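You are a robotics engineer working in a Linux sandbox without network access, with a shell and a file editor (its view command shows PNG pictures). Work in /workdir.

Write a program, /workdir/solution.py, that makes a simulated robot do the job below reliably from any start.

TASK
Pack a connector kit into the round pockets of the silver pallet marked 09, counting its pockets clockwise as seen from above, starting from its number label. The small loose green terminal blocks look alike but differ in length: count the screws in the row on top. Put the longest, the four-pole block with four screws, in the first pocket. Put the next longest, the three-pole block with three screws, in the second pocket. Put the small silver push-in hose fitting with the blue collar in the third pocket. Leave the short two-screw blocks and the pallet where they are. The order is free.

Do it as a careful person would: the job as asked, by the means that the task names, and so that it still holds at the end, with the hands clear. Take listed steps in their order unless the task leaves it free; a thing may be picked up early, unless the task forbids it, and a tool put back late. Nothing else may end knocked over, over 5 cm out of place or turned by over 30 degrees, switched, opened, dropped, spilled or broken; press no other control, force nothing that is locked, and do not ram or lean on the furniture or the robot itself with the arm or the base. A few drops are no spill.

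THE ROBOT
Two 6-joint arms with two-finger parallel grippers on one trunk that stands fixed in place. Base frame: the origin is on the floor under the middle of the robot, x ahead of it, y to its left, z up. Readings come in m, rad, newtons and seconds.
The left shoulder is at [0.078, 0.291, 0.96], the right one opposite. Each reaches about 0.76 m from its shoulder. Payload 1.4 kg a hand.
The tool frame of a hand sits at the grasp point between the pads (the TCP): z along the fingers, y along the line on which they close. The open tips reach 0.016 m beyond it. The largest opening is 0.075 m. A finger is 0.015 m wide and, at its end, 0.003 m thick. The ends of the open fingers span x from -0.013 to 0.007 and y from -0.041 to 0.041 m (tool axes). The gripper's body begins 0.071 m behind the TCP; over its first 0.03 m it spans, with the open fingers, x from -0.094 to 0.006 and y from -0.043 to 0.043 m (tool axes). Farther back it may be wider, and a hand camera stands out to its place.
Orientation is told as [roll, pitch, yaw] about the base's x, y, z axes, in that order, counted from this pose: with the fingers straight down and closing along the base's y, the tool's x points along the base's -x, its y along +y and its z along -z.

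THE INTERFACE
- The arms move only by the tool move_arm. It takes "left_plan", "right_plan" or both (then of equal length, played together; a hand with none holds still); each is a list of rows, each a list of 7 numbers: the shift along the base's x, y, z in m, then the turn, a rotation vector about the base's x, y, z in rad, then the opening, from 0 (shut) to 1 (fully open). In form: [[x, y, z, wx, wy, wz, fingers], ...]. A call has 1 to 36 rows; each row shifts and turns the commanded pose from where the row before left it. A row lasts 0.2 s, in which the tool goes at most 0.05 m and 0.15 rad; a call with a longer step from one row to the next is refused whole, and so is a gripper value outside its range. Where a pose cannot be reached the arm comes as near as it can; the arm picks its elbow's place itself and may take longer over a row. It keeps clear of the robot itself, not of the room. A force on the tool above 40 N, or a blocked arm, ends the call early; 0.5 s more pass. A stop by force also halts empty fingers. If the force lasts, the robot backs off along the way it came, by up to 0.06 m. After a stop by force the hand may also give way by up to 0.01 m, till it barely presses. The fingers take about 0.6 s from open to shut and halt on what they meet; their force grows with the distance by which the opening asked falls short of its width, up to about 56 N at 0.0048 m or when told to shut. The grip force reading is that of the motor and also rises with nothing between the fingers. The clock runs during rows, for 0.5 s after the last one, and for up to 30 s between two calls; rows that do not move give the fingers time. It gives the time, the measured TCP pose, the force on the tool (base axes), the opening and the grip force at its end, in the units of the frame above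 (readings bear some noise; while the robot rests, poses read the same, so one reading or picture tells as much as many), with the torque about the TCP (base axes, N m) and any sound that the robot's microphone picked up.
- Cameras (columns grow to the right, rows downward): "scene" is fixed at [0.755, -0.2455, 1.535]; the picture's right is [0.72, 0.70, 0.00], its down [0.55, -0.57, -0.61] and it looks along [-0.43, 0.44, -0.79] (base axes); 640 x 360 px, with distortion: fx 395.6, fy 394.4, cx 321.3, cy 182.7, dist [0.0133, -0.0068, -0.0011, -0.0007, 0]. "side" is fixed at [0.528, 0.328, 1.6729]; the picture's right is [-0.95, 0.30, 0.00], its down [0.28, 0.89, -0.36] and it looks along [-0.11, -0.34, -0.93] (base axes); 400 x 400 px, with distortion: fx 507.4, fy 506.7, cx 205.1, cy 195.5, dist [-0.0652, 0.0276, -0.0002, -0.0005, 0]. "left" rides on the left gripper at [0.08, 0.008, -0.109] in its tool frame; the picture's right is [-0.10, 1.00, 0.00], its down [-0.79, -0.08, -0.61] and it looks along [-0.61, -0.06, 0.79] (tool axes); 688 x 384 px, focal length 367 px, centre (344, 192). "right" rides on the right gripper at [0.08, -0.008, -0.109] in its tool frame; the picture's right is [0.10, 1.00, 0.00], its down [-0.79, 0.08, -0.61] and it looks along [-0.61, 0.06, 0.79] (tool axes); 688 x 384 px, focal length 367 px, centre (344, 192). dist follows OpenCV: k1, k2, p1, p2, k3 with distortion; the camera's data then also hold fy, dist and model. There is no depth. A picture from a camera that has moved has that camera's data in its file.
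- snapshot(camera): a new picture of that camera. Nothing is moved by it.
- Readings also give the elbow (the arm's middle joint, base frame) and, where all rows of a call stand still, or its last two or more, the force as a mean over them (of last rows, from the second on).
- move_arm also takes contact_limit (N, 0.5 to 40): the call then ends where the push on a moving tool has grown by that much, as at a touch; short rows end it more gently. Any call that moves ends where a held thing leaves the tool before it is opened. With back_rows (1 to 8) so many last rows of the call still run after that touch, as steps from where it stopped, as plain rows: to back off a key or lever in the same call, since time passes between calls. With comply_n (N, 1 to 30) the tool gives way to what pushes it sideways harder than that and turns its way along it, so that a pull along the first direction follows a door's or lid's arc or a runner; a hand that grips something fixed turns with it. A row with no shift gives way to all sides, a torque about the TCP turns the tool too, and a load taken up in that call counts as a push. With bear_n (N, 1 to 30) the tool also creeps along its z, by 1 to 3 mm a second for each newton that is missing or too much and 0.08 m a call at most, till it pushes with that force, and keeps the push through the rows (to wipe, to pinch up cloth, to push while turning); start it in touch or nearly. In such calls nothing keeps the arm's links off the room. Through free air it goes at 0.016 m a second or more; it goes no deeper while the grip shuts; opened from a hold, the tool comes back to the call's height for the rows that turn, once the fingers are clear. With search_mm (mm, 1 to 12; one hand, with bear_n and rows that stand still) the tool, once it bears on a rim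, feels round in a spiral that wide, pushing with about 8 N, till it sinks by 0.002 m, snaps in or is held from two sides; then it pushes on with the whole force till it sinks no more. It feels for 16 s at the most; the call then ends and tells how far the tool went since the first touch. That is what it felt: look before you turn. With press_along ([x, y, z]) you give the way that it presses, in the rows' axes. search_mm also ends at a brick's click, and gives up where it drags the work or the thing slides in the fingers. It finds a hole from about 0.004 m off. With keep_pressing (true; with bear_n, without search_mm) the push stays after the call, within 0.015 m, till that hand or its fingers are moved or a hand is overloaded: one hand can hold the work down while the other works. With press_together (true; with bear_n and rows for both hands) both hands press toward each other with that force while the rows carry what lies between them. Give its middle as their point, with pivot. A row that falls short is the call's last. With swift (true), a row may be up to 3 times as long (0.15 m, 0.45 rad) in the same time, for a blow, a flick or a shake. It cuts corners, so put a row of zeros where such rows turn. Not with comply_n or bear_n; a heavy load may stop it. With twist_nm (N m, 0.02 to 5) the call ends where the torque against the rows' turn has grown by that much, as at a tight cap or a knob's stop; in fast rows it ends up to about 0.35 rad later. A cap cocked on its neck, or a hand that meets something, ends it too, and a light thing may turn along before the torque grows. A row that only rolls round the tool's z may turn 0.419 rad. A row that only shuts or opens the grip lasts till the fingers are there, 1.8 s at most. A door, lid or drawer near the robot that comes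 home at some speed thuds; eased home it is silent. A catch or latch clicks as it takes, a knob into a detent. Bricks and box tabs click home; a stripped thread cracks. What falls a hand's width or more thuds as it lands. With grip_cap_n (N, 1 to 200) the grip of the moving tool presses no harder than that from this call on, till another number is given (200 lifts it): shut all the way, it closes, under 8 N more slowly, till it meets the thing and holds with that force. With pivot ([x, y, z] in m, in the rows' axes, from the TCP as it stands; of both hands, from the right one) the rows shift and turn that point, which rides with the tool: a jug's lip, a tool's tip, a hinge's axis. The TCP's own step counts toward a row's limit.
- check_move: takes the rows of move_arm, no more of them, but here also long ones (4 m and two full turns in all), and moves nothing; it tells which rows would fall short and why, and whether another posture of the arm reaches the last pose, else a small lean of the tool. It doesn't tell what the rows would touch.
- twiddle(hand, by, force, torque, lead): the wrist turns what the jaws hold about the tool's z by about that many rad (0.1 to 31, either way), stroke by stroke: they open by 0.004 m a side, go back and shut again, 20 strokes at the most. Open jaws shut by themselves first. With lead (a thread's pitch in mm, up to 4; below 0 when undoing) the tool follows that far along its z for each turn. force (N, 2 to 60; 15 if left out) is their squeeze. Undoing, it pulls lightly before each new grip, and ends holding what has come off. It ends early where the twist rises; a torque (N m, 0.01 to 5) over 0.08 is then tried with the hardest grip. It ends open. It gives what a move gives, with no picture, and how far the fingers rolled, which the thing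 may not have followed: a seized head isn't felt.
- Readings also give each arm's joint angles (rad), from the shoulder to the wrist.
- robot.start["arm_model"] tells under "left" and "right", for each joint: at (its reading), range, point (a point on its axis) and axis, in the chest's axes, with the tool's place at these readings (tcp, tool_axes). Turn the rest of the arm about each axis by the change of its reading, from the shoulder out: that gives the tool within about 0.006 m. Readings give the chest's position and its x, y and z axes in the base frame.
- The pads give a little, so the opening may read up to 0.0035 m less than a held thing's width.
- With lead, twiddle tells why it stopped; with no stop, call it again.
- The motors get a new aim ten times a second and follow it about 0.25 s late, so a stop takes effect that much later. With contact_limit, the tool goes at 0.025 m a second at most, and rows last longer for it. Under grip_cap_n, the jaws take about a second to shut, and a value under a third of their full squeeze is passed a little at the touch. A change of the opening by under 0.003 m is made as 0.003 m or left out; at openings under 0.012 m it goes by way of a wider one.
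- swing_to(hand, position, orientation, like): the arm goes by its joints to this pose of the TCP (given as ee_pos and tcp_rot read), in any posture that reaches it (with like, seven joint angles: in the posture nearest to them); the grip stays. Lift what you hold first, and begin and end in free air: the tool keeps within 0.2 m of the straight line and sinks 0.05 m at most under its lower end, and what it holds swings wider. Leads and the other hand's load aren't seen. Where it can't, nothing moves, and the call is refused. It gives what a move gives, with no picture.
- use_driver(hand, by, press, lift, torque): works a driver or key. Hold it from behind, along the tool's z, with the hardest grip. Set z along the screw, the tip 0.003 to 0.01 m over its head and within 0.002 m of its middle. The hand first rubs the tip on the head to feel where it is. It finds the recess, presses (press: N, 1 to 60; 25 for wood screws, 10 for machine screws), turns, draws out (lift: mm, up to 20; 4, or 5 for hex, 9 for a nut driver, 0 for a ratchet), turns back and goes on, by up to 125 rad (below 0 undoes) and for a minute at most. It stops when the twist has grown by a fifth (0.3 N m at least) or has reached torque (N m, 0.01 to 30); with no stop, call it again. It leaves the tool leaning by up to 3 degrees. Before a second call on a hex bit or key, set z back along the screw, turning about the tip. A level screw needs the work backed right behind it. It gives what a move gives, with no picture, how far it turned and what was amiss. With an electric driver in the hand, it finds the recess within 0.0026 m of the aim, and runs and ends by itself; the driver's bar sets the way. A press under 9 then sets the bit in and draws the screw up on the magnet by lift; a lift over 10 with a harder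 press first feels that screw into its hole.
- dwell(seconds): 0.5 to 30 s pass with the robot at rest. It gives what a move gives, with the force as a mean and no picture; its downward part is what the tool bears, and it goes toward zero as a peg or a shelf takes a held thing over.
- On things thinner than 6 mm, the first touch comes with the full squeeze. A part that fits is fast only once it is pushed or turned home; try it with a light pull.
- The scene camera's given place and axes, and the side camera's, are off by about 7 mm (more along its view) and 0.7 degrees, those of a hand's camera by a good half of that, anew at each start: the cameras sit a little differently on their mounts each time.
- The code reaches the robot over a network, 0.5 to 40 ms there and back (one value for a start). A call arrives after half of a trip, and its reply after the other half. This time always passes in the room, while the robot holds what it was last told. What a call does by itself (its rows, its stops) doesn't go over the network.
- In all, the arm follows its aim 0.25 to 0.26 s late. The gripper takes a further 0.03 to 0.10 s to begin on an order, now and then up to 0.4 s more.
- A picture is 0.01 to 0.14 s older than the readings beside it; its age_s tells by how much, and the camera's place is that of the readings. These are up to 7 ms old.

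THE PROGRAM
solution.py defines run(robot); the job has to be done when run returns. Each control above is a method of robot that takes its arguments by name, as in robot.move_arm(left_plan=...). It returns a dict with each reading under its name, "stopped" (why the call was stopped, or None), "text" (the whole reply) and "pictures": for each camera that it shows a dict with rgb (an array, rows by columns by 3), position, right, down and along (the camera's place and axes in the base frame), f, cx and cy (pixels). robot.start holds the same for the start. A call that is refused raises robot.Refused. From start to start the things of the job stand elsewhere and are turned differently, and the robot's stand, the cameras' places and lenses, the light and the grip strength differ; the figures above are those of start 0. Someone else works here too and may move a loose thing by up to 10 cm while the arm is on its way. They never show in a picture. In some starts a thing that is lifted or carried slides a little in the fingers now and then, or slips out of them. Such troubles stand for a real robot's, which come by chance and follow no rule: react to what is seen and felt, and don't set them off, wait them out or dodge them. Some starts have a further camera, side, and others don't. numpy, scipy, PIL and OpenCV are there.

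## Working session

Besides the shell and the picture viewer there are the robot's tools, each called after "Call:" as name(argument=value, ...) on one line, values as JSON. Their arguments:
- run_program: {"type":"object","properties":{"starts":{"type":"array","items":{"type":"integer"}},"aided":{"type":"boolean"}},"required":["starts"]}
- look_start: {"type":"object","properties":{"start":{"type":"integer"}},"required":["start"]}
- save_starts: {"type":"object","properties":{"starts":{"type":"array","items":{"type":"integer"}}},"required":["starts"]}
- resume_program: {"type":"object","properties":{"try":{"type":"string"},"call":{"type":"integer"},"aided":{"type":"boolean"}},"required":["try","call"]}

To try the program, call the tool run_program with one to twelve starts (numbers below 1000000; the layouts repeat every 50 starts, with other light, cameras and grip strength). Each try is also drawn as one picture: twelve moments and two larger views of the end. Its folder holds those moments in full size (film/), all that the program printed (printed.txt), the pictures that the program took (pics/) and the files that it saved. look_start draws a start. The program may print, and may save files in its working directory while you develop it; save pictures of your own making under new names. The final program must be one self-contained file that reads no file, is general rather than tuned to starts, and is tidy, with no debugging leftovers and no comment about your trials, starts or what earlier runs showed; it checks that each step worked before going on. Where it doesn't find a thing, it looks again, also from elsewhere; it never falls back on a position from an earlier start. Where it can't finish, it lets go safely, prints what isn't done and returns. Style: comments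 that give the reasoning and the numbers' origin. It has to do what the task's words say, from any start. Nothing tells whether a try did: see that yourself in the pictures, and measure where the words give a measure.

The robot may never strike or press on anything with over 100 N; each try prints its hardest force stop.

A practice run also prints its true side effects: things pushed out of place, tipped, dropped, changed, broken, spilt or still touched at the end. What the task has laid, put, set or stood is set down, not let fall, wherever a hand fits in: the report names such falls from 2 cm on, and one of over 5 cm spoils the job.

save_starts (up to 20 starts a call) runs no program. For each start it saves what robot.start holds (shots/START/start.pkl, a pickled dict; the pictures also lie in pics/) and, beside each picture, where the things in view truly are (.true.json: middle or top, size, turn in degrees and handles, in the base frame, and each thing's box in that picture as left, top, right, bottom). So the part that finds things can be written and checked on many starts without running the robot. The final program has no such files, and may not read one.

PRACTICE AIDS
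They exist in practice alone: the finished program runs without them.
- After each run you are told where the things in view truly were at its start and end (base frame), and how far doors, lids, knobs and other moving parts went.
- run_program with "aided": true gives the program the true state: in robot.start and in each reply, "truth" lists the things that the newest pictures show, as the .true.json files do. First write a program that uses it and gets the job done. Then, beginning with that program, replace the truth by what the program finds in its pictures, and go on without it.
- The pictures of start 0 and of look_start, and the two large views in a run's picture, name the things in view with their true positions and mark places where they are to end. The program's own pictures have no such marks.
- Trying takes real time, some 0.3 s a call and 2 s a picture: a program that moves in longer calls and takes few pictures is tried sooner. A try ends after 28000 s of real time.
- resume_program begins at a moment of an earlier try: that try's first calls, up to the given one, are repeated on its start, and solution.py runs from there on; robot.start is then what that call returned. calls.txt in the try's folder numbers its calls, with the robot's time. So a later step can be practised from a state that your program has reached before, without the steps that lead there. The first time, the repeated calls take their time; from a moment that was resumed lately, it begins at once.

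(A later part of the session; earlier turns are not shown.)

```bash
cd /workdir && cat src/h_job.py
```

```text
# --------------------------------------------------------------------- the job

SIGHT = np.array([-0.40, 0.0, 0.9165])  # tool frame: from the camera to what shows just beyond the fingertips
# Points to look at in a search, for the left arm; the right one has them mirrored.
# A view takes in some 0.2 m ahead and 0.6 m across.
SEARCH_POINTS = [[(0.52, 0.14), (0.64, 0.14), (0.72, 0.06), (0.56, -0.02)],
                 [(0.44, 0.08), (0.56, 0.30), (0.72, 0.24), (0.44, 0.28)]]
# Spare reach, finger room and margin: a plan has the first of these that allows one.
# The hand comes down within 3 mm, so the last is the least that is safe.
ALLOWANCES = [(SPARE_REACH, 0.009, 0.005), (0.006, 0.009, 0.005), (0.006, 0.005, 0.002)]
MAX_STEPS = 30  # a kit takes at most six moves; the rest is for setbacks


class GiveUp(Exception):
    """The job can't be finished."""


class Job:
    def __init__(self, robot):
        self.belief = Belief()
        self.world = World(self.belief)
        self.arms = {hand: Arm(robot, self.belief, hand) for hand in HANDS}
        self.failed_grips = []
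        self.planners = [Planner(self.world, self.arms, self.failed_grips, *allowance) for allowance in ALLOWANCES]
        self.parked = set()
        self.calibrated = set()
        self.lost = set()  # parts that a whole search didn't find
        self.held = None  # (part, grip) while a hand holds something

    # ---- getting about

    def travel(self, arm, goal, height=0.025):
        """A held part goes low, so that it would not fall far."""
        if self.held:
            part, grip = self.held
            arm.follow(self.world.route(arm, goal, 0.012, grip.load(part)), CARRYING)
        else:
            arm.follow(self.world.route(arm, goal, height), FAST)

    def park(self, hand):
        """Takes a hand high and to its own side, out of the other arm's way."""
        if hand not in self.parked:
            self.travel(self.arms[hand], np.array([0.30, 0.47 * SIDE[hand], 1.0, 0.6 * SIDE[hand], 0.2, 0]))
            self.parked.add(hand)

    def use(self, hand):
        """Only one arm is out at a time."""
        for other in set(HANDS) - {hand}:
            self.park(other)
        self.parked.discard(hand)
        return self.arms[hand]

    def hands_by_readiness(self):
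        return sorted(HANDS, key=lambda hand: hand in self.parked)

    def look(self, hand, point, distance, swing=0.0):
        """A view of point, as steep as the arm's reach allows, and from farther off if need be."""
        arm = self.use(hand)
        yaw = heading(hand, point) + swing
        for away, pitch in itertools.product(distance * 1.1 ** np.arange(12), np.radians(np.arange(6, 43, 3))):
            pose = np.r_[point - tool_axes(yaw, pitch) @ (MOUNT[hand][0] + away * SIGHT), yaw, pitch, 0]
            if arm.reaches(pose, SPARE_REACH) and self.world.clearance(hand, pose, FULL_GAP, 0.015) > 0.025:
                break
        self.travel(arm, pose)
        if not self.held:
            arm.set_gap(FULL_GAP)
        view = arm.snapshot()
        if not arm.sighted:
            arm.sighted = sight_fingers(self.belief, view)
        return view

    def search_views(self, z, distance):
        """Each arm looks at a few points in its turn; the second round is from another angle."""
        hands = self.hands_by_readiness()
        for swing, points, hand in itertools.product((0.0, 0.4), SEARCH_POINTS, hands):
            for x, y in points:
                yield self.look(hand, np.array([x, y * SIDE[hand], z]), distance, swing * SIDE[hand])

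    # ---- finding the pallet

    def look_at_pallet(self, hand, distance, swing=0.0):
        return self.look(hand, np.r_[self.world.pallet[:2], PALLET_TOP], distance, swing)

    def adopt_pallet(self, view):
        """Takes the pallet from this view, if three rims and the label are plain to see."""
        trial = copy.deepcopy(self.belief)
        trial.restart("pallet", guess_pallet(trial.camera(view)))
        if sight_pallet(trial, view) < 80:
            return False
        evidence = label_evidence(trial.camera(view), trial["pallet"])
        if abs(evidence) < 0.25:
            return False
        trial.mean[trial.SLOTS["pallet"][2]] += np.pi * (evidence < 0)
        self.belief.mean, self.belief.cov = trial.mean, trial.cov
        return True

    def find_pallet(self):
        for view in self.search_views(PALLET_TOP, 0.42):
            for swing in (0.0, 0.3):
                guess = guess_pallet(self.belief.camera(view))
                view = self.look(view.hand, np.r_[guess[:2], PALLET_TOP], 0.33, swing)
                if self.adopt_pallet(view):
                    return
        raise GiveUp("the pallet was not found")

    def survey_pallet(self, hand):
        """A view of the whole pallet, which is sought anew if it isn't where it was."""
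        for distance, swing in ((0.28, 0.0), (0.36, 0.3)):
            view = self.look_at_pallet(hand, distance, swing)
            if sight_pallet(self.belief, view) or self.adopt_pallet(view):
                return view
        self.find_pallet()
        return self.look_at_pallet(hand, 0.28)

    def calibrate(self):
        """Views of the pallet from several sides give each arm's errors to about a millimetre."""
        if not self.calibrated:
            self.find_pallet()
        for hand in [hand for hand in self.hands_by_readiness() if hand not in self.calibrated]:
            for distance, swing in ((0.34, 0.0), (0.27, 0.45), (0.27, -0.45), (0.22, 0.0)):
                view = self.look_at_pallet(hand, distance, swing)
                if sight_pallet(self.belief, view):
                    self.world.take_in(view)
            self.calibrated.add(hand)

    # ---- finding parts

    def take_in(self, view):
        sight_pallet(self.belief, view)
        return self.world.take_in(view)

    def recount(self, block):
        """Looks at a block afresh, from up to three sides, until the count of its screws is sure."""
        for swing in (0.0, 0.5, -0.5):
            self.world.forget(block)
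            seen = self.take_in(self.look(nearer_hand(block.pose), block.middle, 0.25, swing))
            block = next((part for part in seen if np.linalg.norm(part.place - block.place) < 0.025), None)
            if block is None or block.is_sure:
                return

    def find_part(self, name):
        """Looks over the bench, from one place after the other, until such a part shows."""
        views, counted = self.search_views(BENCH_Z, 0.33), []
        while not self.world.named(name):
            # From afar, or partly hidden, a block may have been taken for a shorter one.
            blocks = [part for part in self.world.parts if name != "fitting" and part.shape.colour == "green"
                      and all(np.linalg.norm(part.place - spot) > 0.03 for spot in counted)]
            if blocks:
                block = max(blocks, key=lambda part: (part.shape.size[1], not part.is_sure))
                counted.append(block.place)
                self.recount(block)
            elif view := next(views, None):
                self.take_in(view)
            else:
                self.lost.add(name)
                return

    def examine(self, hand, part):
        """Confirms a part close up and measures it from two sides; gives it as seen now."""
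        name, measured = part.shape.name, None
        for swing in (0.35, -0.35, 0.0, 0.7, -0.7):
            # What is not yet known to be a loose part may stand among tall things.
            view = self.look(hand, part.middle, 0.20 if part.is_sure else 0.25, swing * SIDE[hand])
            sight_pallet(self.belief, view)
            if part is measured and sight_part(self.belief, view, part):
                return part
            again = [other for other in self.world.take_in(view) if other.shape.name == name]
            if again:
                self.world.forget(part)
                part = min(again, key=lambda other: np.linalg.norm(other.place - part.place))
                if part.is_sure:
                    measured = part
                    self.belief.restart("part", part.pose)
                    sight_part(self.belief, view, part)
            elif part not in self.world.parts:
                break
        if part is measured and part in self.world.parts:
            return part  # a neighbour spoilt all other views
        self.world.forget(part)
        if not part.is_sure:
            self.world.decoys.append(part)
        raise Setback(f"the {name} is not where it seemed to be")

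    # ---- handling parts

    def track(self, arm, part):
        """Measures the part again from where the hand is; False if it doesn't show."""
        view = arm.snapshot()
        return sight_part(self.belief, view, part) or shows_in_place(self.belief.camera(view), part)

    def pick(self, part, move):
        """Goes down in stages, each aimed by a fresh picture, and lifts the part."""
        grip, arm, name = move.grip, self.arms[move.hand], part.shape.name
        arm.set_gap(move.gap)
        self.travel(arm, raised(grip.pose_at(part), HOVER), 0.010)
        for stage, height in enumerate((0.016, 0.007, 0.001)):
            # Lower down, the fingers and the things behind may hide the part.
            if not self.track(arm, part) and stage == 0:
                raise Setback(f"the {name} is not where it was")
            arm.approach(raised(grip.pose_at(part), height))
        goal = grip.pose_at(part)
        arm.lower_to(goal, 0.0015)
        pose = arm.pose
        if (abs(seen_from(pose[[0, 1, 3]], goal)) > 0.005).any() or pose[2] > goal[2] + 0.004:
            raise Setback(f"the hand did not get to the {name}")
        self.world.forget(part)
        self.held = part, replace(grip, ahead=seen_from(pose[[0, 1, 3]], part.pose)[0], height=pose[2] - part.floor)
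        arm.set_gap(0.0)
        self.check_hold()
        arm.follow([raised(arm.pose, 0.014)], SLOW)
        self.check_hold()

    def draw_in(self, part, slide):
        """Slides a part nearer; the next look tells how far it came along."""
        arm = self.use(slide.hand)
        arm.set_gap(SLIDE_GAP)
        self.travel(arm, raised(slide.pose_at(part), HOVER), 0.010)
        for height in (0.012, 0.002):
            if not self.track(arm, part):
                raise Setback(f"the {part.shape.name} is not where it was")
            arm.approach(raised(slide.pose_at(part), height))
        pressed = raised(slide.pose_at(part), -SLIDE_PRESS)
        arm.approach(pressed)
        arm.follow([shifted(pressed, slide.step)], SLOW)
        part.pose = part.pose + slide.step
        arm.follow([raised(arm.pose, HOVER)], SLOW)

    def is_holding(self):
        """The pads give by up to 3.5 mm. A pole more or less is 5 mm, so this also checks the count."""
        grip = self.held[1]
        return grip.least_width - 0.004 < self.arms[grip.hand].gap < grip.width + 0.003

    def check_hold(self):
        if not self.is_holding():
            raise Setback(f"the {self.held[0].shape.name} is not in the fingers")

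    def put(self, move):
        """Carries the held part to its place, and sets it down there."""
        part, grip = self.held
        arm, place = self.arms[grip.hand], move.place
        self.travel(arm, raised(grip.pose(place, move.yaw), 0.018))
        self.check_hold()
        if place[2] == POCKET_FLOOR:
            # From so low the far rims show as black bands, so nothing dark is masked.
            if not sight_pallet(self.belief, arm.snapshot(), Camera.clear_field):
                if not sight_pallet(self.belief, self.look_at_pallet(grip.hand, 0.20)):
                    raise Setback("the pallet is not where it was")
            place = self.world.pocket(part.shape.name)
        self.set_down(grip.pose(place, move.yaw))

    def set_down(self, pose):
        arm = self.arms[self.held[1].hand]
        if arm.pose[2] > pose[2] + 0.03:
            self.travel(arm, raised(pose, 0.018))
        # The arm is soft: aiming 1 mm too low only makes sure that the part stands before it is let go.
        for height in (0.010, 0.004, -0.001):
            arm.approach(raised(pose, height))
        arm.lower_to(pose, 0.003)
        self.release()

    def release(self):
        """Opens a little, notes where the part should now be, and leaves upward."""
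        part, grip = self.held
        arm = self.arms[grip.hand]
        self.held = None
        pose = arm.pose
        part.pose = np.r_[place_points(np.array([grip.ahead, 0, 0]), pose[[0, 1, 3]])[:2], pose[3] - grip.twist]
        part.floor = floor_at(self.world.pallet, part.pose)
        self.world.parts.append(part)
        arm.set_gap(max(grip.width, arm.gap) + LET_GO)
        arm.follow([raised(arm.pose, HOVER)], SLOW)

    def look_into_pocket(self, hand, shape):
        """Counts a part as packed only if it shows well inside its pocket."""
        self.world.packed.pop(shape.name, None)
        for swing in (0.0, 0.5, -0.5):
            view = self.look(hand, self.world.pocket(shape.name) + 0.01 * UP, 0.21, swing)
            sight_pallet(self.belief, view)
            offset = self.world.pocket_offset(view, shape)
            if offset is not None:
                self.world.count_as_packed(shape, offset)
            self.world.take_in(view)
            if shape.name in self.world.packed:
                return
        raise Setback(f"the {shape.name} is not in its pocket")

    def recover(self):
        """After a setback: puts back what is still held, and gets the hand up and clear."""
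        if self.held:
            part, grip = self.held
            arm = self.arms[grip.hand]
            with contextlib.suppress(Setback):
                arm.send([arm.aim] * 3)  # time for the fingers to shut, if they are empty
                if arm.gap > 0.005:
                    self.travel(arm, raised(grip.pose_at(part), 0.014))
                    self.set_down(grip.pose_at(part))
            if self.held:
                self.release()
        for hand in set(HANDS) - self.parked:
            self.arms[hand].follow([raised(self.arms[hand].pose, HOVER)], SLOW)

    # ---- the whole

    def missing(self):
        """Parts not seen in their pockets. Far pockets come first: the camera would hang over the near ones."""
        pockets = {name: self.world.pocket(name) for name in KIT if name not in self.world.packed}
        return sorted(pockets, key=lambda name: -reach(nearer_hand(pockets[name]), pockets[name]))

    def plan(self, part, hands):
        """A move, or else a slide, with the widest allowance that gives one."""
        moves = (planner.best(part, hands) for planner in self.planners)
        slides = (planner.slide(part) for planner in self.planners if nearer_hand(part.pose) in hands)
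        return next(filter(None, itertools.chain(moves, slides)), None)

    def step(self):
        """Takes one part to its pocket, or to where it is easier to get."""
        for name in self.missing():
            if name not in self.lost:
                self.find_part(name)
        for name in self.missing():
            for part in self.world.named(name):
                plan = self.plan(part, HANDS)
                if plan or not part.is_sure:
                    return self.handle(part, plan.hand if plan else nearer_hand(part.pose))
        raise GiveUp("what is left was not found" if self.lost else "no arm has a clear way to what is left")

    def handle(self, part, hand):
        part = self.examine(hand, part)
        name = part.shape.name
        if part.floor == POCKET_FLOOR:
            self.world.count_as_packed(part.shape, np.linalg.norm(part.place - self.world.pocket(name)))
        plan = name not in self.world.packed and self.plan(part, [hand])
        if isinstance(plan, Slide):
            self.draw_in(part, plan)
        elif plan:
            self.transfer(part, plan)

    def transfer(self, part, move):
        attempt = move.hand, move.grip.pose_at(part)
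        try:
            self.pick(part, move)
            self.put(move)
        except Setback:
            self.failed_grips.append(attempt)
            raise
        if move.place[2] == POCKET_FLOOR:
            self.look_into_pocket(move.hand, part.shape)
        self.lost.clear()  # this part may have hidden them

    def check_kit(self):
        """A last look at the whole pallet, in case something was moved meanwhile."""
        hand = nearer_hand(self.world.pallet)
        view = self.survey_pallet(hand)
        offsets = {shape: self.world.pocket_offset(view, shape) for shape in self.world.packed.values()}
        for shape, offset in offsets.items():
            if offset is None or offset > POCKET_RADIUS - 0.005:
                self.look_into_pocket(hand, shape)

    def pack(self):
        shaken = False
        for _ in range(MAX_STEPS):
            try:
                if shaken:
                    self.recover()
                    if self.calibrated:
                        self.world.take_in(self.survey_pallet(self.hands_by_readiness()[0]))
                    shaken = False
                self.calibrate()
                if not self.missing():
                    return self.check_kit()
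                self.step()
            except Setback as setback:
                print(f"Setback: {setback}.")
                shaken = True
        raise GiveUp("there were too many setbacks")

    def withdraw(self):
        """Leaves nothing in the hands, and both of them clear."""
        if self.held:
            with contextlib.suppress(Setback):
                self.recover()
        for hand in HANDS * 2:
            with contextlib.suppress(Setback):
                self.park(hand)


def run(robot):
    job = Job(robot)
    try:
        job.pack()
        print("The kit is packed.")
    except GiveUp as reason:
        print(f"Not done, as {reason}. Not packed: {', '.join(job.missing()) or 'nothing, but not checked'}.")
    job.withdraw()
```

```bash
cd /workdir && cat src/e_arm.py src/f_world.py
```

```text
# --------------------------------------------------------------- moving an arm
# A pose is (x, y, z, yaw, pitch, bank) of the true hand; see tool_axes().

# Friction leaves each joint about this far behind its command, which is up to
# 12 mm at the fingers. On long ways the command leads by as much.
JOINT_LAG = np.array([0.007, 0.013, 0.011, 0.009, 0.007, 0.005])
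ROW_TIME, MAX_ROWS, MAX_SHIFT, MAX_TURN = 0.2, 36, 0.045, 0.135  # a tenth inside the interface's limits
FAST, CARRYING, SLOW = 0.16, 0.10, 0.03  # top speeds in m/s
SPARE_REACH = 0.012  # keeps the elbow 0.5 rad from straight; nearer than 0.35 the hand may sag by 30 mm
GRIP_FORCE = 25  # N; ample for parts of a few grams, and the pads barely give


class Setback(Exception):
    """A step didn't work; the job goes on from a fresh look."""


def pose_of(point, axes):
    yaw, bank = np.arctan2(-axes[0, 1], axes[1, 1]), np.arcsin(axes[2, 1])
    return np.r_[point, yaw, np.arctan2(-axes[2, 0], -axes[2, 2]), bank]


def shifted(pose, step):
    return pose + np.r_[step, 0, 0, 0]


def raised(pose, height):
    return shifted(pose, height * UP)


def way_length(steps):
    """A radian of turn counts as 0.25 m of way."""
    return np.linalg.norm(steps * np.repeat([1, 0.25], 3), axis=-1)


def eased(length, speed):
    """How much of a way lies behind after each row; the speed peaks at 1.5 times its mean."""
    time = np.linspace(0, 1, int(1.5 * length / (speed * ROW_TIME)) + 3)[1:]
    return (3 - 2 * time) * time**2


class Arm:
    def __init__(self, robot, belief, hand):
        self.robot, self.belief, self.hand = robot, belief, hand
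        self.reply = robot.start
        self.aim = self.reading
        self.play = 0.0  # where the base joint stands within its backlash
        self.opening = 1.0
        self.sighted = False  # whether the camera's mount has been measured
        self.reset_aim()

    @property
    def reading(self):
        axes = Rotation.from_euler("xyz", self.reply[f"{self.hand}_tcp_rot"]).as_matrix() @ DOWN
        return inverse(self.hand, np.array(self.reply[f"{self.hand}_ee_pos"]), axes)

    @property
    def gap(self):
        return self.reply[f"{self.hand}_finger_gap"]

    @property
    def q(self):
        return self.reading - [self.play, 0, 0, 0, 0, 0]

    @property
    def offsets(self):
        return self.belief[self.hand][:6]

    @property
    def pose(self):
        return pose_of(*forward(self.hand, self.q + self.offsets))

    def joints_for(self, pose):
        q = inverse(self.hand, pose[:3], tool_axes(*pose[3:]), JOINT_LOW[2] + self.offsets[2])
        return np.clip(q - self.offsets, JOINT_LOW, JOINT_HIGH)

    def drawn_in(self, pose, spare):
        """Pose itself if the hand gets there and by spare beyond it, else one that lies so much nearer."""
        outward = rot_z(heading(self.hand, pose)) @ [spare, 0, 0]
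        q = self.joints_for(shifted(pose, outward))
        return shifted(pose_of(*forward(self.hand, q + self.offsets)), -outward)

    def reaches(self, pose, spare):
        return way_length(wrap(self.drawn_in(pose, spare) - pose)) < 1e-4

    def note(self, reply):
        before, self.reply = self.reading, reply
        travel = self.reading - before
        self.play = np.clip(self.play + travel[0], -BASE_PLAY, BASE_PLAY)
        self.belief.drift(self.hand, travel)

    def reset_aim(self):
        """Rows shift a command that can't be read; this sets it to where the arm stands."""
        self.aim = self.reading
        place, orientation, joints = (np.array(self.reply[f"{self.hand}_{name}"]).tolist()
                                      for name in ("ee_pos", "tcp_rot", "joint angles"))
        with contextlib.suppress(self.robot.Refused):
            self.note(self.robot.swing_to(hand=self.hand, position=place, orientation=orientation, like=joints))

    def send(self, aims, **options):
        """Commands these joint angles, one row after the other."""
        frames = [forward(self.hand, q) for q in (self.aim, *aims)]
        rows = []
        for (point, axes), (next_point, next_axes) in zip(frames, frames[1:]):
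            step = np.r_[next_point - point, rotvec(next_axes @ axes.T)]
            pieces = 1 + int(max(np.linalg.norm(step[:3]) / MAX_SHIFT, np.linalg.norm(step[3:]) / MAX_TURN))
            rows += [[*(step / pieces).tolist(), self.opening]] * pieces
        for first in range(0, len(rows), MAX_ROWS):
            try:
                self.note(self.robot.move_arm(**{f"{self.hand}_plan": rows[first:first + MAX_ROWS]}, **options))
                trouble = self.reply["stopped"] or ("out of reach" in self.reply["text"] and "out of reach")
            except self.robot.Refused as refusal:
                trouble = f"refused ({refusal})"
            if trouble:
                self.reset_aim()
                raise Setback(f"the {self.hand} arm was stopped: {trouble}")
        self.aim = aims[-1]

    def follow(self, poses, speed):
        """Goes along straight pieces through these poses; it ends some 3 mm off, at worst 10."""
        poses = np.array([self.pose, *poses])
        # The elbow would race as the arm straightens, so its turn is paced like one of the hand.
        bends = abs(np.diff([self.joints_for(pose)[2] for pose in poses]))
        marks = np.r_[0, np.cumsum(np.maximum(way_length(np.diff(poses, axis=0)), 0.25 * bends))]
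        way = eased(marks[-1], speed) * marks[-1]
        aims, last, lead = [], self.q, self.aim - self.q
        for pose in np.array([np.interp(way, marks, column) for column in poses.T]).T:
            goal = self.joints_for(pose)
            # The lead swings over within some 3 mrad after a joint turns round.
            lead = np.clip(lead + 10 * (goal - last), -JOINT_LAG, JOINT_LAG)
            aims.append(goal + lead)
            last = goal
        self.send(aims + aims[-1:])

    def shift(self, step):
        """Shifts the command and keeps its turn. Friction may swallow such a step, but never adds to it."""
        point, axes = forward(self.hand, self.aim)
        aims = [inverse(self.hand, point + share * step, axes, JOINT_LOW[2])
                for share in eased(np.linalg.norm(step), SLOW)]
        self.send(aims + aims[-1:])

    def approach(self, pose):
        self.shift(pose[:3] - self.pose[:3])

    def lower_to(self, pose, tolerance):
        """Goes down by what is lacking, until the hand is at pose or rests on something."""
        idle = 0.0  # command that gave no motion, and so only presses
        for _ in range(4):
            lack = self.pose[2] - pose[2]
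            if lack < tolerance or idle > 0.005:
                break
            self.approach(pose)
            idle = idle + lack if self.pose[2] - pose[2] > 0.7 * lack else 0.0
        # With 3 mm less lead, friction holds the hand still while the fingers move.
        self.shift(UP * (idle + 0.003))

    def set_gap(self, gap):
        """Moves only the fingers; the rows give them time, as they may begin 0.5 s late."""
        opening = min(gap / FULL_GAP, 1.0)
        if opening != self.opening:
            self.opening = opening
            self.send([self.aim] * 3, grip_cap_n=GRIP_FORCE)

    def snapshot(self):
        picture = self.robot.snapshot(camera=self.hand)["pictures"][self.hand]
        return View(self.hand, picture, self.play, self.gap)


# --------------------------------------------------- what is known of the bench

MAP_CELL = 0.005
FARTHEST_SIGHT = 0.46  # beyond it a pole is under 4 px long, and specks on the boards pass for parts
FARTHEST_PART = 0.77  # from an arm's root; no fingertip gets down to the bench beyond it
CAMERA_RADIUS = 0.013  # of the hand camera's housing


def hand_points(gap):
    """Points that span the fingers and the gripper's body, in the tool frame, as specified."""
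    # Corners of a finger's cross section at five heights, in mm, with y counted from the pad.
    edges = 1e-3 * np.array([[6.5, 1.5, 15.8], [-5, 1.5, 15.8], [6.5, 6, 0], [-18, 6, 0],
                             [6.5, 8, -10], [-12, 8, -10], [-27, 6, -10], [6.5, 12, -20], [-15, 12, -20],
                             [-36, 6, -20], [6.5, 20, -40], [-25, 20, -40], [-55, 6, -40]])
    body = [[x, y, -0.071] for x in np.linspace(-0.094, 0.006, 5) for y in np.linspace(-0.043, 0.043, 5)]
    return np.vstack([*both_fingers(edges, gap), body])


class World:
    def __init__(self, belief):
        self.belief = belief
        self.parts = []  # the loose ones
        self.packed = {}  # name: shape, of those seen in their own pockets
        self.decoys = []  # parts seen from afar that a close look didn't bear out
        self.bare = np.zeros([len(np.arange(*limits, MAP_CELL)) for limits in WORK_AREA.T[::-1]], bool)

    @property
    def pallet(self):
        return self.belief["pallet"]

    def pocket(self, name):
        return place_points(np.r_[POCKETS[KIT[name]], 0], self.pallet, POCKET_FLOOR)

    def named(self, name):
        """The loose parts that were taken for that one, those seen best first."""
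        return sorted((part for part in self.parts if part.shape.name == name), key=lambda part: part.doubt)

    def count_as_packed(self, shape, offset):
        """Notes a part that lies so far from its pocket's middle, if all of it is inside the rim."""
        if offset + shape.radius < POCKET_RADIUS + 0.001:
            self.packed[shape.name] = shape
            pocket = self.pocket(shape.name)
            self.parts = [part for part in self.parts if np.linalg.norm(part.place - pocket) > POCKET_RADIUS]

    def pocket_offset(self, view, shape):
        """What offset_in_pocket() gives for a part's own pocket; None if the view doesn't show all of that."""
        camera, pocket = self.belief.camera(view), self.pocket(shape.name)
        room = pocket + np.vstack([circle(POCKET_RADIUS, 12), circle(0.012, 12) + UP * shape.size[2]])
        if sample(camera.clear_field(), camera.project(room)).min() < 0.5:
            return None
        return offset_in_pocket(camera, shape, self.pallet, pocket)

    def loose_parts(self, camera):
        """The parts that a view shows, less the packed ones and what can't be a loose one."""
        packed = [self.pocket(name) + UP * shape.painted[:, 2].mean() for name, shape in self.packed.items()]
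        parts = []
        for blob in find_blobs(camera):
            if blob.alone and all(np.linalg.norm(camera.hit(blob.centre, spot[2]) - spot) > 0.025 for spot in packed):
                parts.append(identify(camera, blob, self.pallet))
        return [part for part in parts if part and self.is_credible(part)]

    def is_credible(self, part):
        if part.distance > FARTHEST_SIGHT or reach(nearer_hand(part.pose), part.pose) > FARTHEST_PART:
            return False
        return part.is_sure or not any(decoy.shape.name == part.shape.name and
                                       np.linalg.norm(decoy.place - part.place) < 0.02 for decoy in self.decoys)

    def forget(self, part):
        self.parts = [other for other in self.parts if other is not part]

    def take_in(self, view):
        """Brings the list of parts up to date for all that this view shows; gives those it shows best."""
        camera = self.belief.camera(view)
        clear, seen = camera.clear_field(), self.loose_parts(camera)
        for old in self.parts:
            new = min(seen, default=None, key=lambda part: np.linalg.norm(part.middle - old.middle))
            if new and np.linalg.norm(new.middle - old.middle) < 0.01 + 0.03 * max(old.distance, new.distance):
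                if new.is_sure or not old.whole or new.doubt < old.doubt:
                    self.forget(old)
                else:
                    seen.remove(new)
            else:
                in_view = sample(clear, camera.project(old.middle + box([-0.012] * 3, [0.012] * 3))).min() > 0.5
                hidden = old.floor == BENCH_Z and behind_pallet(camera, self.pallet, camera.project(old.place))
                near = np.linalg.norm(old.middle - camera.place) < min(old.distance + 0.15, FARTHEST_SIGHT - 0.05)
                if in_view and near and not hidden and not (old.is_sure and shows_in_place(camera, old)):
                    self.forget(old)
        self.parts += seen
        self.map_bench(camera, [part for part in seen if part.shape.name in KIT and part.floor == BENCH_Z])
        return seen

    def map_bench(self, camera, parts):
        """Bare bench is what can be reached from round these parts without crossing an edge."""
        smooth = np.hypot(*edge_directions(camera.view.gray, 1.5)) < 0.45
        smooth = cv2.erode(np.uint8(smooth * camera.clear_field()), None)
        labels = cv2.connectedComponents(smooth, connectivity=4)[1]
        for part in parts:
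            pixels = camera.project(place_points(circle(0.03, 24), part.pose, BENCH_Z))
            around = map_coordinates(labels, pixels.T[::-1], order=0)
            if np.count_nonzero(around) >= 8:
                region = labels == np.bincount(around[around > 0]).argmax()
                self.bare |= top_view(camera, np.float32(region), BENCH_Z, MAP_CELL) > 0.5

    def free_spots(self, part):
        """Places for setting that part down: 45 mm inside the bare bench, and clear of all else."""
        room = cv2.distanceTransform(np.uint8(self.bare), cv2.DIST_L2, 5) * MAP_CELL
        spots = WORK_AREA[0] + 3 * MAP_CELL * np.argwhere(room[::3, ::3] >= 0.045)[:, ::-1]
        return spots[self.ground(spots, 0.055, part) == BENCH_Z]

    def ground(self, points, margin, without=None):
        """The height of what lies under each point, with all things widened by margin."""
        local = seen_from(self.pallet, points)
        height = np.full(len(points), BENCH_Z)
        height[((local > PALLET_BASE[0] - margin) & (local < PALLET_BASE[1] + margin)).all(1)] = BASE_TOP
        height[(abs(local) < TOP_PLATE + margin).all(1)] = PALLET_TOP
        height[np.linalg.norm(local[:, None] - POCKETS, axis=2).min(1) < POCKET_RADIUS - margin] = POCKET_FLOOR
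        things = [(part.place, part.shape) for part in self.parts if part is not without]
        for place, shape in things + [(self.pocket(name), shape) for name, shape in self.packed.items()]:
            near = np.linalg.norm(points[:, :2] - place[:2], axis=1) < shape.radius + margin
            height[near] = np.maximum(height[near], place[2] + shape.size[2])
        return height

    def clearance(self, hand, pose, gap, margin, without=None, load=None):
        """How high the hand, its camera and what it holds are above the things under them."""
        axes = tool_axes(*pose[3:])
        camera = axes @ (MOUNT[hand][0] + self.belief[hand][6:9])
        points = [hand_points(gap) @ axes.T, camera + circle(CAMERA_RADIUS, 6) - UP * CAMERA_RADIUS]
        if load is not None:
            points.append(load @ rot_z(pose[3]).T)
        points = pose[:3] + np.vstack(points)
        return (points[:, 2] - self.ground(points, margin, without)).min()

    def route(self, arm, goal, height, load=None):
        """The straight way to goal, drawn in where it's far, raised where it's under height over something."""
        start = arm.pose
        poses = np.linspace(start, goal, int(way_length(goal - start) / 0.008) + 2)
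        poses = np.array([start, *(arm.drawn_in(pose, SPARE_REACH) for pose in poses[1:-1]), goal])
        needed = np.array([pose[2] + height - self.clearance(arm.hand, pose, arm.gap, 0.015, load=load)
                           for pose in poses])
        # Ramps of 45 degrees lead up to each high stretch and down from it.
        apart = np.linalg.norm(poses[:, None, :2] - poses[None, :, :2], axis=2)
        poses[:, 2] = np.maximum(poses[:, 2], (needed - apart).max(1))
        return [*poses, goal]
```

```bash
cd /workdir && cat src/g_plan.py src/z_dev.py src/c_belief.py
```

```text
# ------------------------------------------------------------ planning a move
# The hand keeps its pitch from picking to setting down, so the part stays level.
# Far places need a steep lean, which brings the camera down near the bench; a
# part that one arm can't take all the way is passed on over a free spot.

PAD_MIDDLE = np.array([0.0005, 0.0, 0.0095])  # tool frame: middle of the pads' stretch beside a part
TIP = np.array([0.0065, 0.0, 0.0158])  # tool frame: the fingers' lowest corner
TIP_HEIGHT = 0.005  # over the floor at a grip, so that the fingers stay above a pocket's 4 mm rim
LET_GO = 0.008  # how much wider than a part the fingers open to let it go
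HOVER = 0.028  # over a grip: the tips clear the 20 mm fitting
EASY_PITCH = np.radians(20)  # here the wedge-shaped fingers point straight down
SLIDE_GAP = 0.02  # of the fingers in a slide: the lower one then hangs below the gripper's body
SLIDE_PRESS = 0.005  # how far below a part's top a slide aims; the soft arm makes a few newtons of it
MOVE_COST = 3.0  # of one pick and put; as much as leaning 26 degrees off the easy pitch


@dataclass(frozen=True)
class Grip:
    """How a part sits in a hand."""
    hand: str
    pitch: float
    twist: float  # the hand's yaw less the part's
    width: float  # of the part between the fingers as it lies
    least_width: float  # once it has turned into line
    ahead: float  # of the TCP, the part's middle
    height: float  # of the TCP over the part's underside

    def pose(self, place, yaw):
        """The hand's pose that has the middle of the part's underside at place."""
        return np.r_[place + rot_z(yaw) @ [-self.ahead, 0, self.height], yaw, self.pitch, 0]

    def pose_at(self, part):
        return self.pose(part.place, wrap(part.pose[2] + self.twist))

    def load(self, part):
        """The underside of the held part, from the TCP."""
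        return circle(part.shape.radius, 6) + [self.ahead, 0, -self.height]


@dataclass
class Move:
    cost: float
    grip: Grip
    gap: float  # of the fingers on the way down to the part
    place: np.ndarray  # where the part is set down: on the bench or in its pocket
    yaw: float  # of the hand there

    @property
    def hand(self):
        return self.grip.hand


@dataclass
class Slide:
    """A fingertip laid on a part draws it along the bench.

    No level grip gets beyond 0.71 m, where the camera under the hand would meet the
    bench. Turned on its side, the hand can lie flatter and reaches 0.05 m farther.
    """
    hand: str
    bank: float
    beyond: float  # the part's middle, the tip
    step: np.ndarray

    def pose_at(self, part):
        toward, side = heading(self.hand, part.pose), np.sign(self.bank)
        angles = toward - side * np.pi / 2, 0.0, self.bank
        tip = tool_axes(*angles) @ [0.0, -side * (SLIDE_GAP / 2 + 0.002), 0.014]
        return np.r_[part.place + rot_z(toward) @ [self.beyond, 0, part.shape.size[2]] - tip, angles]


@contextlib.contextmanager
def supposed(part, pose):
    """For planning: as if the part lay there on the bench."""
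    before = part.pose, part.floor
    part.pose, part.floor = pose, BENCH_Z
    yield
    part.pose, part.floor = before


def grips(hand, part):
    """All ways to grip a part, with their costs."""
    toward = heading(hand, part.pose)
    depth, width, tall = part.shape.size
    if part.is_round:
        ways = [(toward + swing - part.pose[2], width, width, 0.0) for swing in np.radians(np.arange(-70, 71, 10))]
    else:
        # A part that is taken askew turns into line, or is held by two edges. Across the pins is the last resort.
        sides = [(width, depth, width), (depth, width, depth - PINS * bool(part.shape.poles))] * 2
        ways = [(quarter * np.pi / 2 + skew, across * np.cos(skew) + along * abs(np.sin(skew)), least,
                 4.0 * (quarter % 2) + (skew / np.radians(12)) ** 2)
                for quarter, (across, along, least) in enumerate(sides) for skew in np.radians(np.arange(-20, 21, 5))]
    # The tips have to get under the axis of a fitting that lies. Half way up a part, they hold
    # it less well, but the hand clears the pallet more easily.
    heights = [(TIP_HEIGHT, 0.0), (tall / 2 + 0.001, 2.0)]
    if part.shape.name == "fitting" and part.shape.fallen:
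        heights = [(tall / 4, 0.0)]
    for (twist, span, least, way_cost), (tips, height_cost) in itertools.product(ways, heights):
        swing = abs(wrap(part.pose[2] + twist - toward))
        if swing < np.radians(75):
            cost = MOVE_COST + way_cost + height_cost + 0.2 * swing**2
            for pitch in np.radians(np.arange(8, 58, 2)):
                axes = tool_axes(0, pitch)
                grip = Grip(hand, pitch, twist, span, least, (axes @ PAD_MIDDLE)[0], tips - (axes @ TIP)[2])
                yield cost + ((pitch - EASY_PITCH) / np.radians(15)) ** 2, grip


@dataclass
class Planner:
    world: World
    arms: dict
    failed: list  # (hand, pose) of the grips that didn't work
    spare: float  # of the arm's reach
    room: float  # between the part and each finger, on the way down
    margin: float  # round all other things

    def fits(self, hand, pose, part, gap):
        """Whether the arm reaches pose from above and touches nothing there."""
        arm = self.arms[hand]
        return (arm.reaches(pose, self.spare) and arm.reaches(raised(pose, HOVER), self.spare)
                and self.world.clearance(hand, pose, gap, self.margin, without=part) > 0)

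    def failures_like(self, grip, part):
        return sum(hand == grip.hand and way_length(pose - grip.pose_at(part)) < 0.025 for hand, pose in self.failed)

    def set_down_yaw(self, grip, part, place):
        """A yaw at which the hand can set the part down at place, or None."""
        # On the bench, the part is left turned so that it suits both arms.
        wish = np.mean([heading(hand, place) for hand in (HANDS if place[2] == BENCH_Z else [grip.hand])])
        yaws = wish + np.radians(sorted(range(-40, 41, 10), key=abs))
        gap = grip.width + LET_GO
        return next((yaw for yaw in yaws if self.fits(grip.hand, grip.pose(place, yaw), part, gap)), None)

    def single(self, hand, part, place):
        """The easiest move of that hand, or None."""
        options = [(cost + 2 * self.failures_like(grip, part), grip) for cost, grip in grips(hand, part)]
        hopeless = set()
        for cost, grip in sorted(options, key=lambda option: option[0]):
            gap = grip.width + 2 * self.room
            if (grip.pitch, grip.height) not in hopeless and self.fits(hand, grip.pose_at(part), part, gap):
                yaw = self.set_down_yaw(grip, part, place)
                if yaw is not None:
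                    return Move(cost, grip, gap, place, yaw)
                hopeless.add((grip.pitch, grip.height))
        return None

    def relay(self, hand, part, pocket):
        """The move to a free spot from which the other hand can finish, with the cost of both."""
        other, = set(HANDS) - {hand}

        def effort(spot):  # within 0.5 m of an arm's root, the reach costs nothing
            strain = sum(max(reach(hand, spot) - 0.5, 0) ** 2 for hand in HANDS)
            return 100 * strain + np.linalg.norm(spot - part.pose[:2])

        for spot in sorted(self.world.free_spots(part), key=effort)[:40:4]:
            first = self.single(hand, part, np.r_[spot, BENCH_Z])
            if first:
                with supposed(part, np.r_[spot, first.yaw - first.grip.twist]):
                    second = self.single(other, part, pocket)
                if second:
                    return replace(first, cost=first.cost + second.cost)
        return None

    def best(self, part, hands):
        pocket = self.world.pocket(part.shape.name)
        moves = [move for hand in hands if (move := self.single(hand, part, pocket))]
        if all(move.cost > 2 * MOVE_COST for move in moves):
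            moves += [move for hand in hands if (move := self.relay(hand, part, pocket))]
        return min(moves, default=None, key=lambda move: move.cost)

    def slide(self, part):
        """A slide toward the nearer arm, to where the part can be gripped; or None."""
        hand = nearer_hand(part.pose)
        shares = np.linspace(0, 1, 9)[:, None]
        for length, swing in itertools.product((0.07, 0.05, 0.03), (0.0, 0.4, -0.4)):
            step = rot_z(heading(hand, part.pose) + swing) @ [-length, 0, 0]
            if self.world.ground(part.place + shares[1:] * step, part.shape.radius, part).max() > BENCH_Z:
                continue
            with supposed(part, part.pose + step):
                if not self.best(part, HANDS):
                    continue
            for beyond, bank, side in itertools.product((0.005, 0.0), np.radians(np.arange(50, 71, 2)), (1, -1)):
                slide = Slide(hand, side * bank, beyond, step)
                pressed = raised(slide.pose_at(part), -SLIDE_PRESS)
                if all(self.fits(hand, shifted(pressed, way), part, SLIDE_GAP) for way in shares * step):
                    return slide
        return None


# ---- DEV
import pickle, time as _time, traceback
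np.set_printoptions(precision=1, suppress=True, linewidth=170)
_LOG = []; _TXT = []; _S = {}; _CALLS = []
def _say(*a): _TXT.append(f"{_S.get('t',0):6.1f} " + ' '.join(str(x) for x in a))
def _wrap(owner, name, after):
    old = owner[name] if isinstance(owner, dict) else getattr(owner, name)
    def new(*a, **k):
        r = old(*a, **k); after(r, *a, **k); return r
    if isinstance(owner, dict): owner[name] = new
    else: setattr(owner, name, new)
def _pp(p): return f"{p.shape.name[:3]}{'F'*p.shape.fallen}{'' if p.whole else '?'}({p.pose[0]*1e3:.0f},{p.pose[1]*1e3:.0f},{np.degrees(wrap(p.pose[2])):.0f}°,{p.floor*1e3-780:.0f},d{p.distance*100:.0f})"
def _fo(r, *a): _S['fo'] = f"{r[1]:.0f}/{r[2]} s={r[0].surprise if r[0] else -1:.1f}"
_wrap(globals(), 'fit_outline', _fo)
_wrap(globals(), 'sight_fingers', lambda r, b, v: _say(' fingers', r, _S['fo'], b[v.hand][6:]*1e3))
_wrap(globals(), 'sight_pallet', lambda r, b, v, *a: _say(' pallet', bool(r), _S['fo'], b['pallet']*[1e3,1e3,57.3]) if not _S['fo'].startswith('0/0') else None)
_wrap(globals(), 'label_evidence', lambda r, *a: _say(f' label {r:.2f}'))
_wrap(Fit, 'solve', lambda r, f, *a: _S.update(fit=(f, r)))
def _rel(b, v, p):
    pt, ax = forward(v.hand, v.q + b[v.hand][:6]); yaw = np.arctan2(-ax[0,1], ax[1,1])
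    return np.r_[seen_from(np.r_[pt[:2], yaw], b['part']), pt[2]-p.floor]*1e3
def _sp(r, b, v, p):
    f, e = _S['fit']; _say(' part', r, f"s={f.surprise:.1f} e={np.median(abs(e)):.2f} n={len(e)} bias={f.values[21]:.1f}", _pp(p), 'rel', _rel(b, v, p))
_wrap(globals(), 'sight_part', _sp)
_wrap(World, 'take_in', lambda r, w, v: _say(' seen', *map(_pp, r), '| kept', *[_pp(p) for p in w.parts if p not in r]))
_wrap(World, 'pocket_offset', lambda r, w, v, s: _say(' pocket', s.name, r and round(r*1e3,1)))
_wrap(Planner, 'best', lambda m, s, p, hs: _say('PLAN', s.spare, s.room, _pp(p), hs, m and (m.grip.hand, f'cost {m.cost:.1f} pitch {np.degrees(m.grip.pitch):.0f} twist {np.degrees(wrap(m.grip.twist)):.0f}', m.place*1e3)))
_wrap(Arm, 'follow', lambda r, a, ps, sp: _say(a.hand[0], 'to', ps[-1]*[1e3,1e3,1e3,57.3,57.3,57.3], 'err', (a.pose-ps[-1])*[1e3,1e3,1e3,57.3,57.3,57.3]))
_wrap(Arm, 'approach', lambda r, a, p: _say(a.hand[0], '  app', p[:3]*1e3, 'err', np.r_[seen_from(p[[0,1,3]], a.pose), a.pose[2]-p[2]]*1e3))
_wrap(Arm, 'lower_to', lambda r, a, p, t: _say(a.hand[0], '  LOW', p[:3]*1e3, 'err', np.r_[seen_from(p[[0,1,3]], a.pose), a.pose[2]-p[2]]*1e3, np.degrees(a.pose[3:]-p[3:])))
_wrap(Planner, 'slide', lambda m, s, p: _say('SLIDE', s.spare, s.room, _pp(p), m and (m.hand, np.degrees(m.bank), m.beyond, m.step*1e3)))
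_wrap(Job, 'recover', lambda r, j: _say('RECOVERED'))
_wrap(Arm, 'set_gap', lambda r, a, g: _say(a.hand[0], f'gap {g*1e3:.1f} -> {a.gap*1e3:.1f} z {a.pose[2]*1e3:.1f}') if g < .07 else None)
def _snap(v, a):
    _LOG.append(dict(n=_S['n'], hand=a.hand, play=a.play, gap=a.gap, mean=a.belief.mean.copy(), cov=a.belief.cov.copy(), truth=_S.get('truth')))
    _say(f"SNAP {_S['n']} {a.hand}", *[f"{t['name'][:4]}{np.array(t['centre'])*1e3}" for t in _S.get('truth') or [] if 'centre' in t and t['name'][:4] in ('four','thre','push','conv')])
_wrap(Arm, 'snapshot', _snap)
def _heldlook(j, tag):
    if not j.held or not _S.get('truth'): return
    part, grip = j.held; a = j.arms[grip.hand]; v = a.snapshot(); c = j.belief.camera(v); p = a.pose
    xy = place_points(np.array([grip.ahead, 0, 0]), p[[0, 1, 3]])[:2]
    e = c.project(place_points(part.shape.painted, np.r_[xy, p[3] - grip.twist], p[2] - grip.height)).mean(0)
    x, y = e.round().astype(int); m = v.colour[part.shape.colour][max(y-45,0):y+45, x-45:x+45] > .5
    o = np.argwhere(m).mean(0)[::-1] + [x-45, max(y-45,0)] if m.any() else np.zeros(2)
    _say(' HELD', tag, part.shape.name[:3], o - e, m.sum(), 'believed', np.r_[xy, p[2] - grip.height + part.shape.size[2]/2]*1e3, f'gap {a.gap*1e3:.1f}')
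if HELDLOG := False:
    _wrap(Job, 'check_hold', lambda r, j: _heldlook(j, 'chk'))
    _rl = Job.release
    Job.release = lambda j: (_heldlook(j, 'rel'), _rl(j))
class _Robot:
    def __init__(s, r): s.r = r; s.start = r.start; s.Refused = r.Refused; _S['n'] = 0
    def __getattr__(s, k):
        def f(**kw):
            _S['n'] += 1; r = getattr(s.r, k)(**kw); _S['t'] = r.get('t', _S.get('t', 0)); _S['truth'] = r.get('truth')
            _CALLS.append((k, kw, {a: b for a, b in r.items() if a not in ('pictures',)}))
            if r.get('stopped') or 'out of reach' in r['text']: _say('STOP', r['stopped'], [l for l in r['text'].split('\n') if 'reach' in l or 'sound' in l])
            elif 'sound' in r['text']: _say('SOUND', [l for l in r['text'].split('\n') if 'sound' in l])
            return r
        return f
_run = run
def run(robot):
    t0 = _time.process_time()
    try: (globals().get('experiment') or _run)(_Robot(robot))
    except Exception: print(traceback.format_exc()[-900:])
    if robot.start.get('truth') is not None:
        T = {t['name']: t for t in robot.snapshot(camera='scene')['truth']}; T0 = {t['name']: t for t in robot.start['truth']}
        t = T['conveyor pallet']; y = np.radians(t['yaw']); tp = np.r_[np.array(t['centre'][:2]) + rot_z(y)[:2, :2] @ [-.002, .0073], y]
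        o = []
        for k, p in zip(('four-pole terminal block', 'three-pole terminal block', 'push-in fitting'), POCKETS):
            o.append(f"{k[:4]} {np.linalg.norm(seen_from(tp, T[k]['centre']) - p)*1e3:.1f}/{T[k]['centre'][2]*1e3:.0f}" if k in T else k[:4] + ' ?')
        print('VERDICT', *o)
    open('log.txt', 'w').write('\n'.join(_TXT) + '\n'); pickle.dump(_LOG, open('log.pkl', 'wb')); pickle.dump(_CALLS, open('calls.pkl', 'wb'))
    print(f"t={_S.get('t')} calls={_S['n']} pics={len(_LOG)} cpu={_time.process_time()-t0:.0f}")


# ------------------------------------------------- pictures and what they tell
# The readings miss the true hand by up to 20 mm and 4 degrees. Nearly all of
# that is a constant offset in each joint and in the camera's mount, so one
# Kalman filter learns these 12 errors per arm along with the places of the
# pallet and of the part in work.

JOINT_ERROR = [0.015, 0.012, 0.012, 0.040, 0.020, 0.030]  # standard deviations
MOUNT_ERROR = [0.004, 0.003, 0.0045, 0.006, 0.006, 0.006]
VIEW_SLOP = [0.0007] * 3 + [0.002] * 3  # what that model leaves unexplained in a picture
EDGE_BIAS = 0.8  # px; blur makes all outlines of a picture a little too wide or too narrow
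BASE_PLAY = 0.0026  # backlash of the base joint, to each side
GRIPPER_ROW = 315  # the gripper's body fills the picture below this row


class View:
    """A hand camera's picture and the state of the arm that took it."""

    def __init__(self, hand, picture, play, gap):
        self.hand, self.gap = hand, gap
        self.focal = picture["f"]
        self.centre = np.array([picture["cx"], picture["cy"]]) - 0.5
        frame = np.column_stack([picture["right"], picture["down"], picture["along"]])
        axes = Rotation.from_matrix(frame).as_matrix() @ MOUNT[hand][1].T
        self.q = inverse(hand, picture["position"] - axes @ MOUNT[hand][0], axes)
        self.q[0] -= play

        rgb = picture["rgb"].astype(np.float32)
        self.gray = np.log(rgb.mean(2) + 8)
        # The brighter half of any picture is bare gray bench, so it gives the white point.
        rgb = cv2.GaussianBlur(rgb, (0, 0), 0.6)
        pixels = rgb[:GRIPPER_ROW:4, ::4].reshape(-1, 3)
        bright = pixels[pixels.mean(1) >= np.percentile(pixels.mean(1), 60)]
        bright = bright[bright.max(1) <= max(250, np.percentile(bright.max(1), 20))] + 1
        white = np.median(bright / bright.mean(1, keepdims=True), axis=0)
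        red, green, blue = np.moveaxis(np.log(rgb / white + 0.08 * np.median(bright)), 2, 0)
        # Scaled so that the parts' plastic reads about 1; the bench stays under 0.25.
        self.colour = {"green": (green - (red + blue) / 2 - abs(red - blue) / 4) / 0.28,
                       "blue": (blue - np.maximum(red, green)) / 0.45}


class Camera:
    """Where a view was taken from, given an arm's 12 errors."""

    def __init__(self, view, errors, slop=np.zeros(6)):
        self.view = view
        place, axes = MOUNT[view.hand]
        self.mount = place + errors[6:9], turn(errors[9:12]) @ axes
        tcp, tool = forward(view.hand, view.q + errors[:6])
        self.place = tcp + tool @ self.mount[0] + slop[:3]
        self.axes = turn(slop[3:]) @ tool @ self.mount[1]

    def project(self, points, on_tool=False):
        place, axes = self.mount if on_tool else (self.place, self.axes)
        local = (points - place) @ axes
        return local[..., :2] / np.maximum(local[..., 2:], 0.01) * self.view.focal + self.view.centre

    def hit(self, pixel, z):
        """The point at height z that shows at this pixel; far off if the ray doesn't sink."""
        ray = self.axes @ np.r_[(pixel - self.view.centre) / self.view.focal, 1]
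        return self.place + ray * (z - self.place[2]) / min(ray[2], -1e-3)

    def clear_field(self):
        """1 where the picture shows the room, 0 on and near the gripper and the border."""
        clear = np.zeros(self.view.gray.shape, np.uint8)
        clear[:GRIPPER_ROW] = 1
        roots = np.array([[-0.080, 0.002, -0.068], [0.006, 0.034, -0.075]])
        for finger in both_fingers(np.vstack([FINGER_EDGE, roots]), self.view.gap):
            cv2.fillPoly(clear, [self.project(finger, on_tool=True).round().astype(np.int32)], 0)
        return cv2.erode(clear, np.ones((7, 7), np.uint8), borderValue=0).astype(np.float32)


def sample(image, pixels):
    """Interpolated values; 0 outside the picture."""
    return map_coordinates(image, [pixels[..., 1], pixels[..., 0]], order=1)


class Belief:
    """Mean and covariance of both arms' errors and of two poses (x, y, yaw)."""
    SLOTS = {"left": np.arange(12), "right": np.arange(12, 24),
             "pallet": np.arange(24, 27), "part": np.arange(27, 30)}

    def __init__(self):
        self.mean = np.zeros(30)
        self.cov = np.diag(np.r_[(JOINT_ERROR + MOUNT_ERROR) * 2, np.ones(6)] ** 2)

    def __getitem__(self, name):
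        return self.mean[self.SLOTS[name]]

    def camera(self, view):
        return Camera(view, self[view.hand])

    def restart(self, name, pose):
        """Take pose as a mere guess, good to 3 cm and 0.1 rad."""
        slot = self.SLOTS[name]
        self.mean[slot] = pose
        self.cov[slot, :] = self.cov[:, slot] = 0
        self.cov[slot, slot] = np.array([0.03, 0.03, 0.1]) ** 2

    def drift(self, hand, travel):
        """The offsets change a little with posture, so recent pictures count for more."""
        slot = self.SLOTS[hand][:6]
        self.cov[slot, slot] += 0.0015**2 * abs(travel)

    def accept(self, fit):
        """Carry a finished fit over to all that is correlated with it."""
        slot, size = fit.slot, len(fit.slot)
        prior = self.cov[np.ix_(slot, slot)]
        gain = np.linalg.solve(prior, self.cov[slot]).T
        self.mean += gain @ (fit.values[:size] - self.mean[slot])
        self.cov += gain @ (fit.cov[:size, :size] - prior) @ gain.T
        self.cov = (self.cov + self.cov.T) / 2


class Fit:
    """Fits one arm's errors and one thing's pose to one view, with the belief as prior.

    A model is a function of (camera, the thing's pose, edge bias in px).
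    """

    def __init__(self, belief, view, name):
        self.view = view
        self.slot = np.r_[belief.SLOTS[view.hand], belief.SLOTS[name]]
        self.prior = np.r_[belief.mean[self.slot], np.zeros(7)]
        self.cov = block_diag(belief.cov[np.ix_(self.slot, self.slot)], np.diag(np.r_[VIEW_SLOP, EDGE_BIAS] ** 2))
        self.root = np.linalg.cholesky(self.cov)
        self.shift = np.zeros(len(self.prior))  # from the prior, in standard deviations

    @property
    def values(self):
        return self.prior + self.root @ self.shift

    @property
    def surprise(self):
        return np.linalg.norm(self.shift)

    def evaluate(self, model, shift=None):
        values = self.values if shift is None else self.prior + self.root @ shift
        return model(Camera(self.view, values[:12], values[15:21]), values[12:15], values[21])

    def solve(self, misfit, rounds):
        """Gauss-Newton on a misfit in standard deviations; Cauchy weights mute outliers."""
        unit = np.eye(len(self.shift))
        for _ in range(rounds):
            error = self.evaluate(misfit)
            slope = np.array([self.evaluate(misfit, self.shift + 1e-4 * step) - error for step in unit]) / 1e-4
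            weighted = slope / (1 + (error / max(1.0, 2 * np.median(abs(error)))) ** 2)
            information = unit + weighted @ slope.T
            self.shift = self.shift - np.linalg.solve(information, self.shift + weighted @ error)
        self.cov = self.root @ np.linalg.solve(information, self.root.T)
        return self.evaluate(misfit)
```

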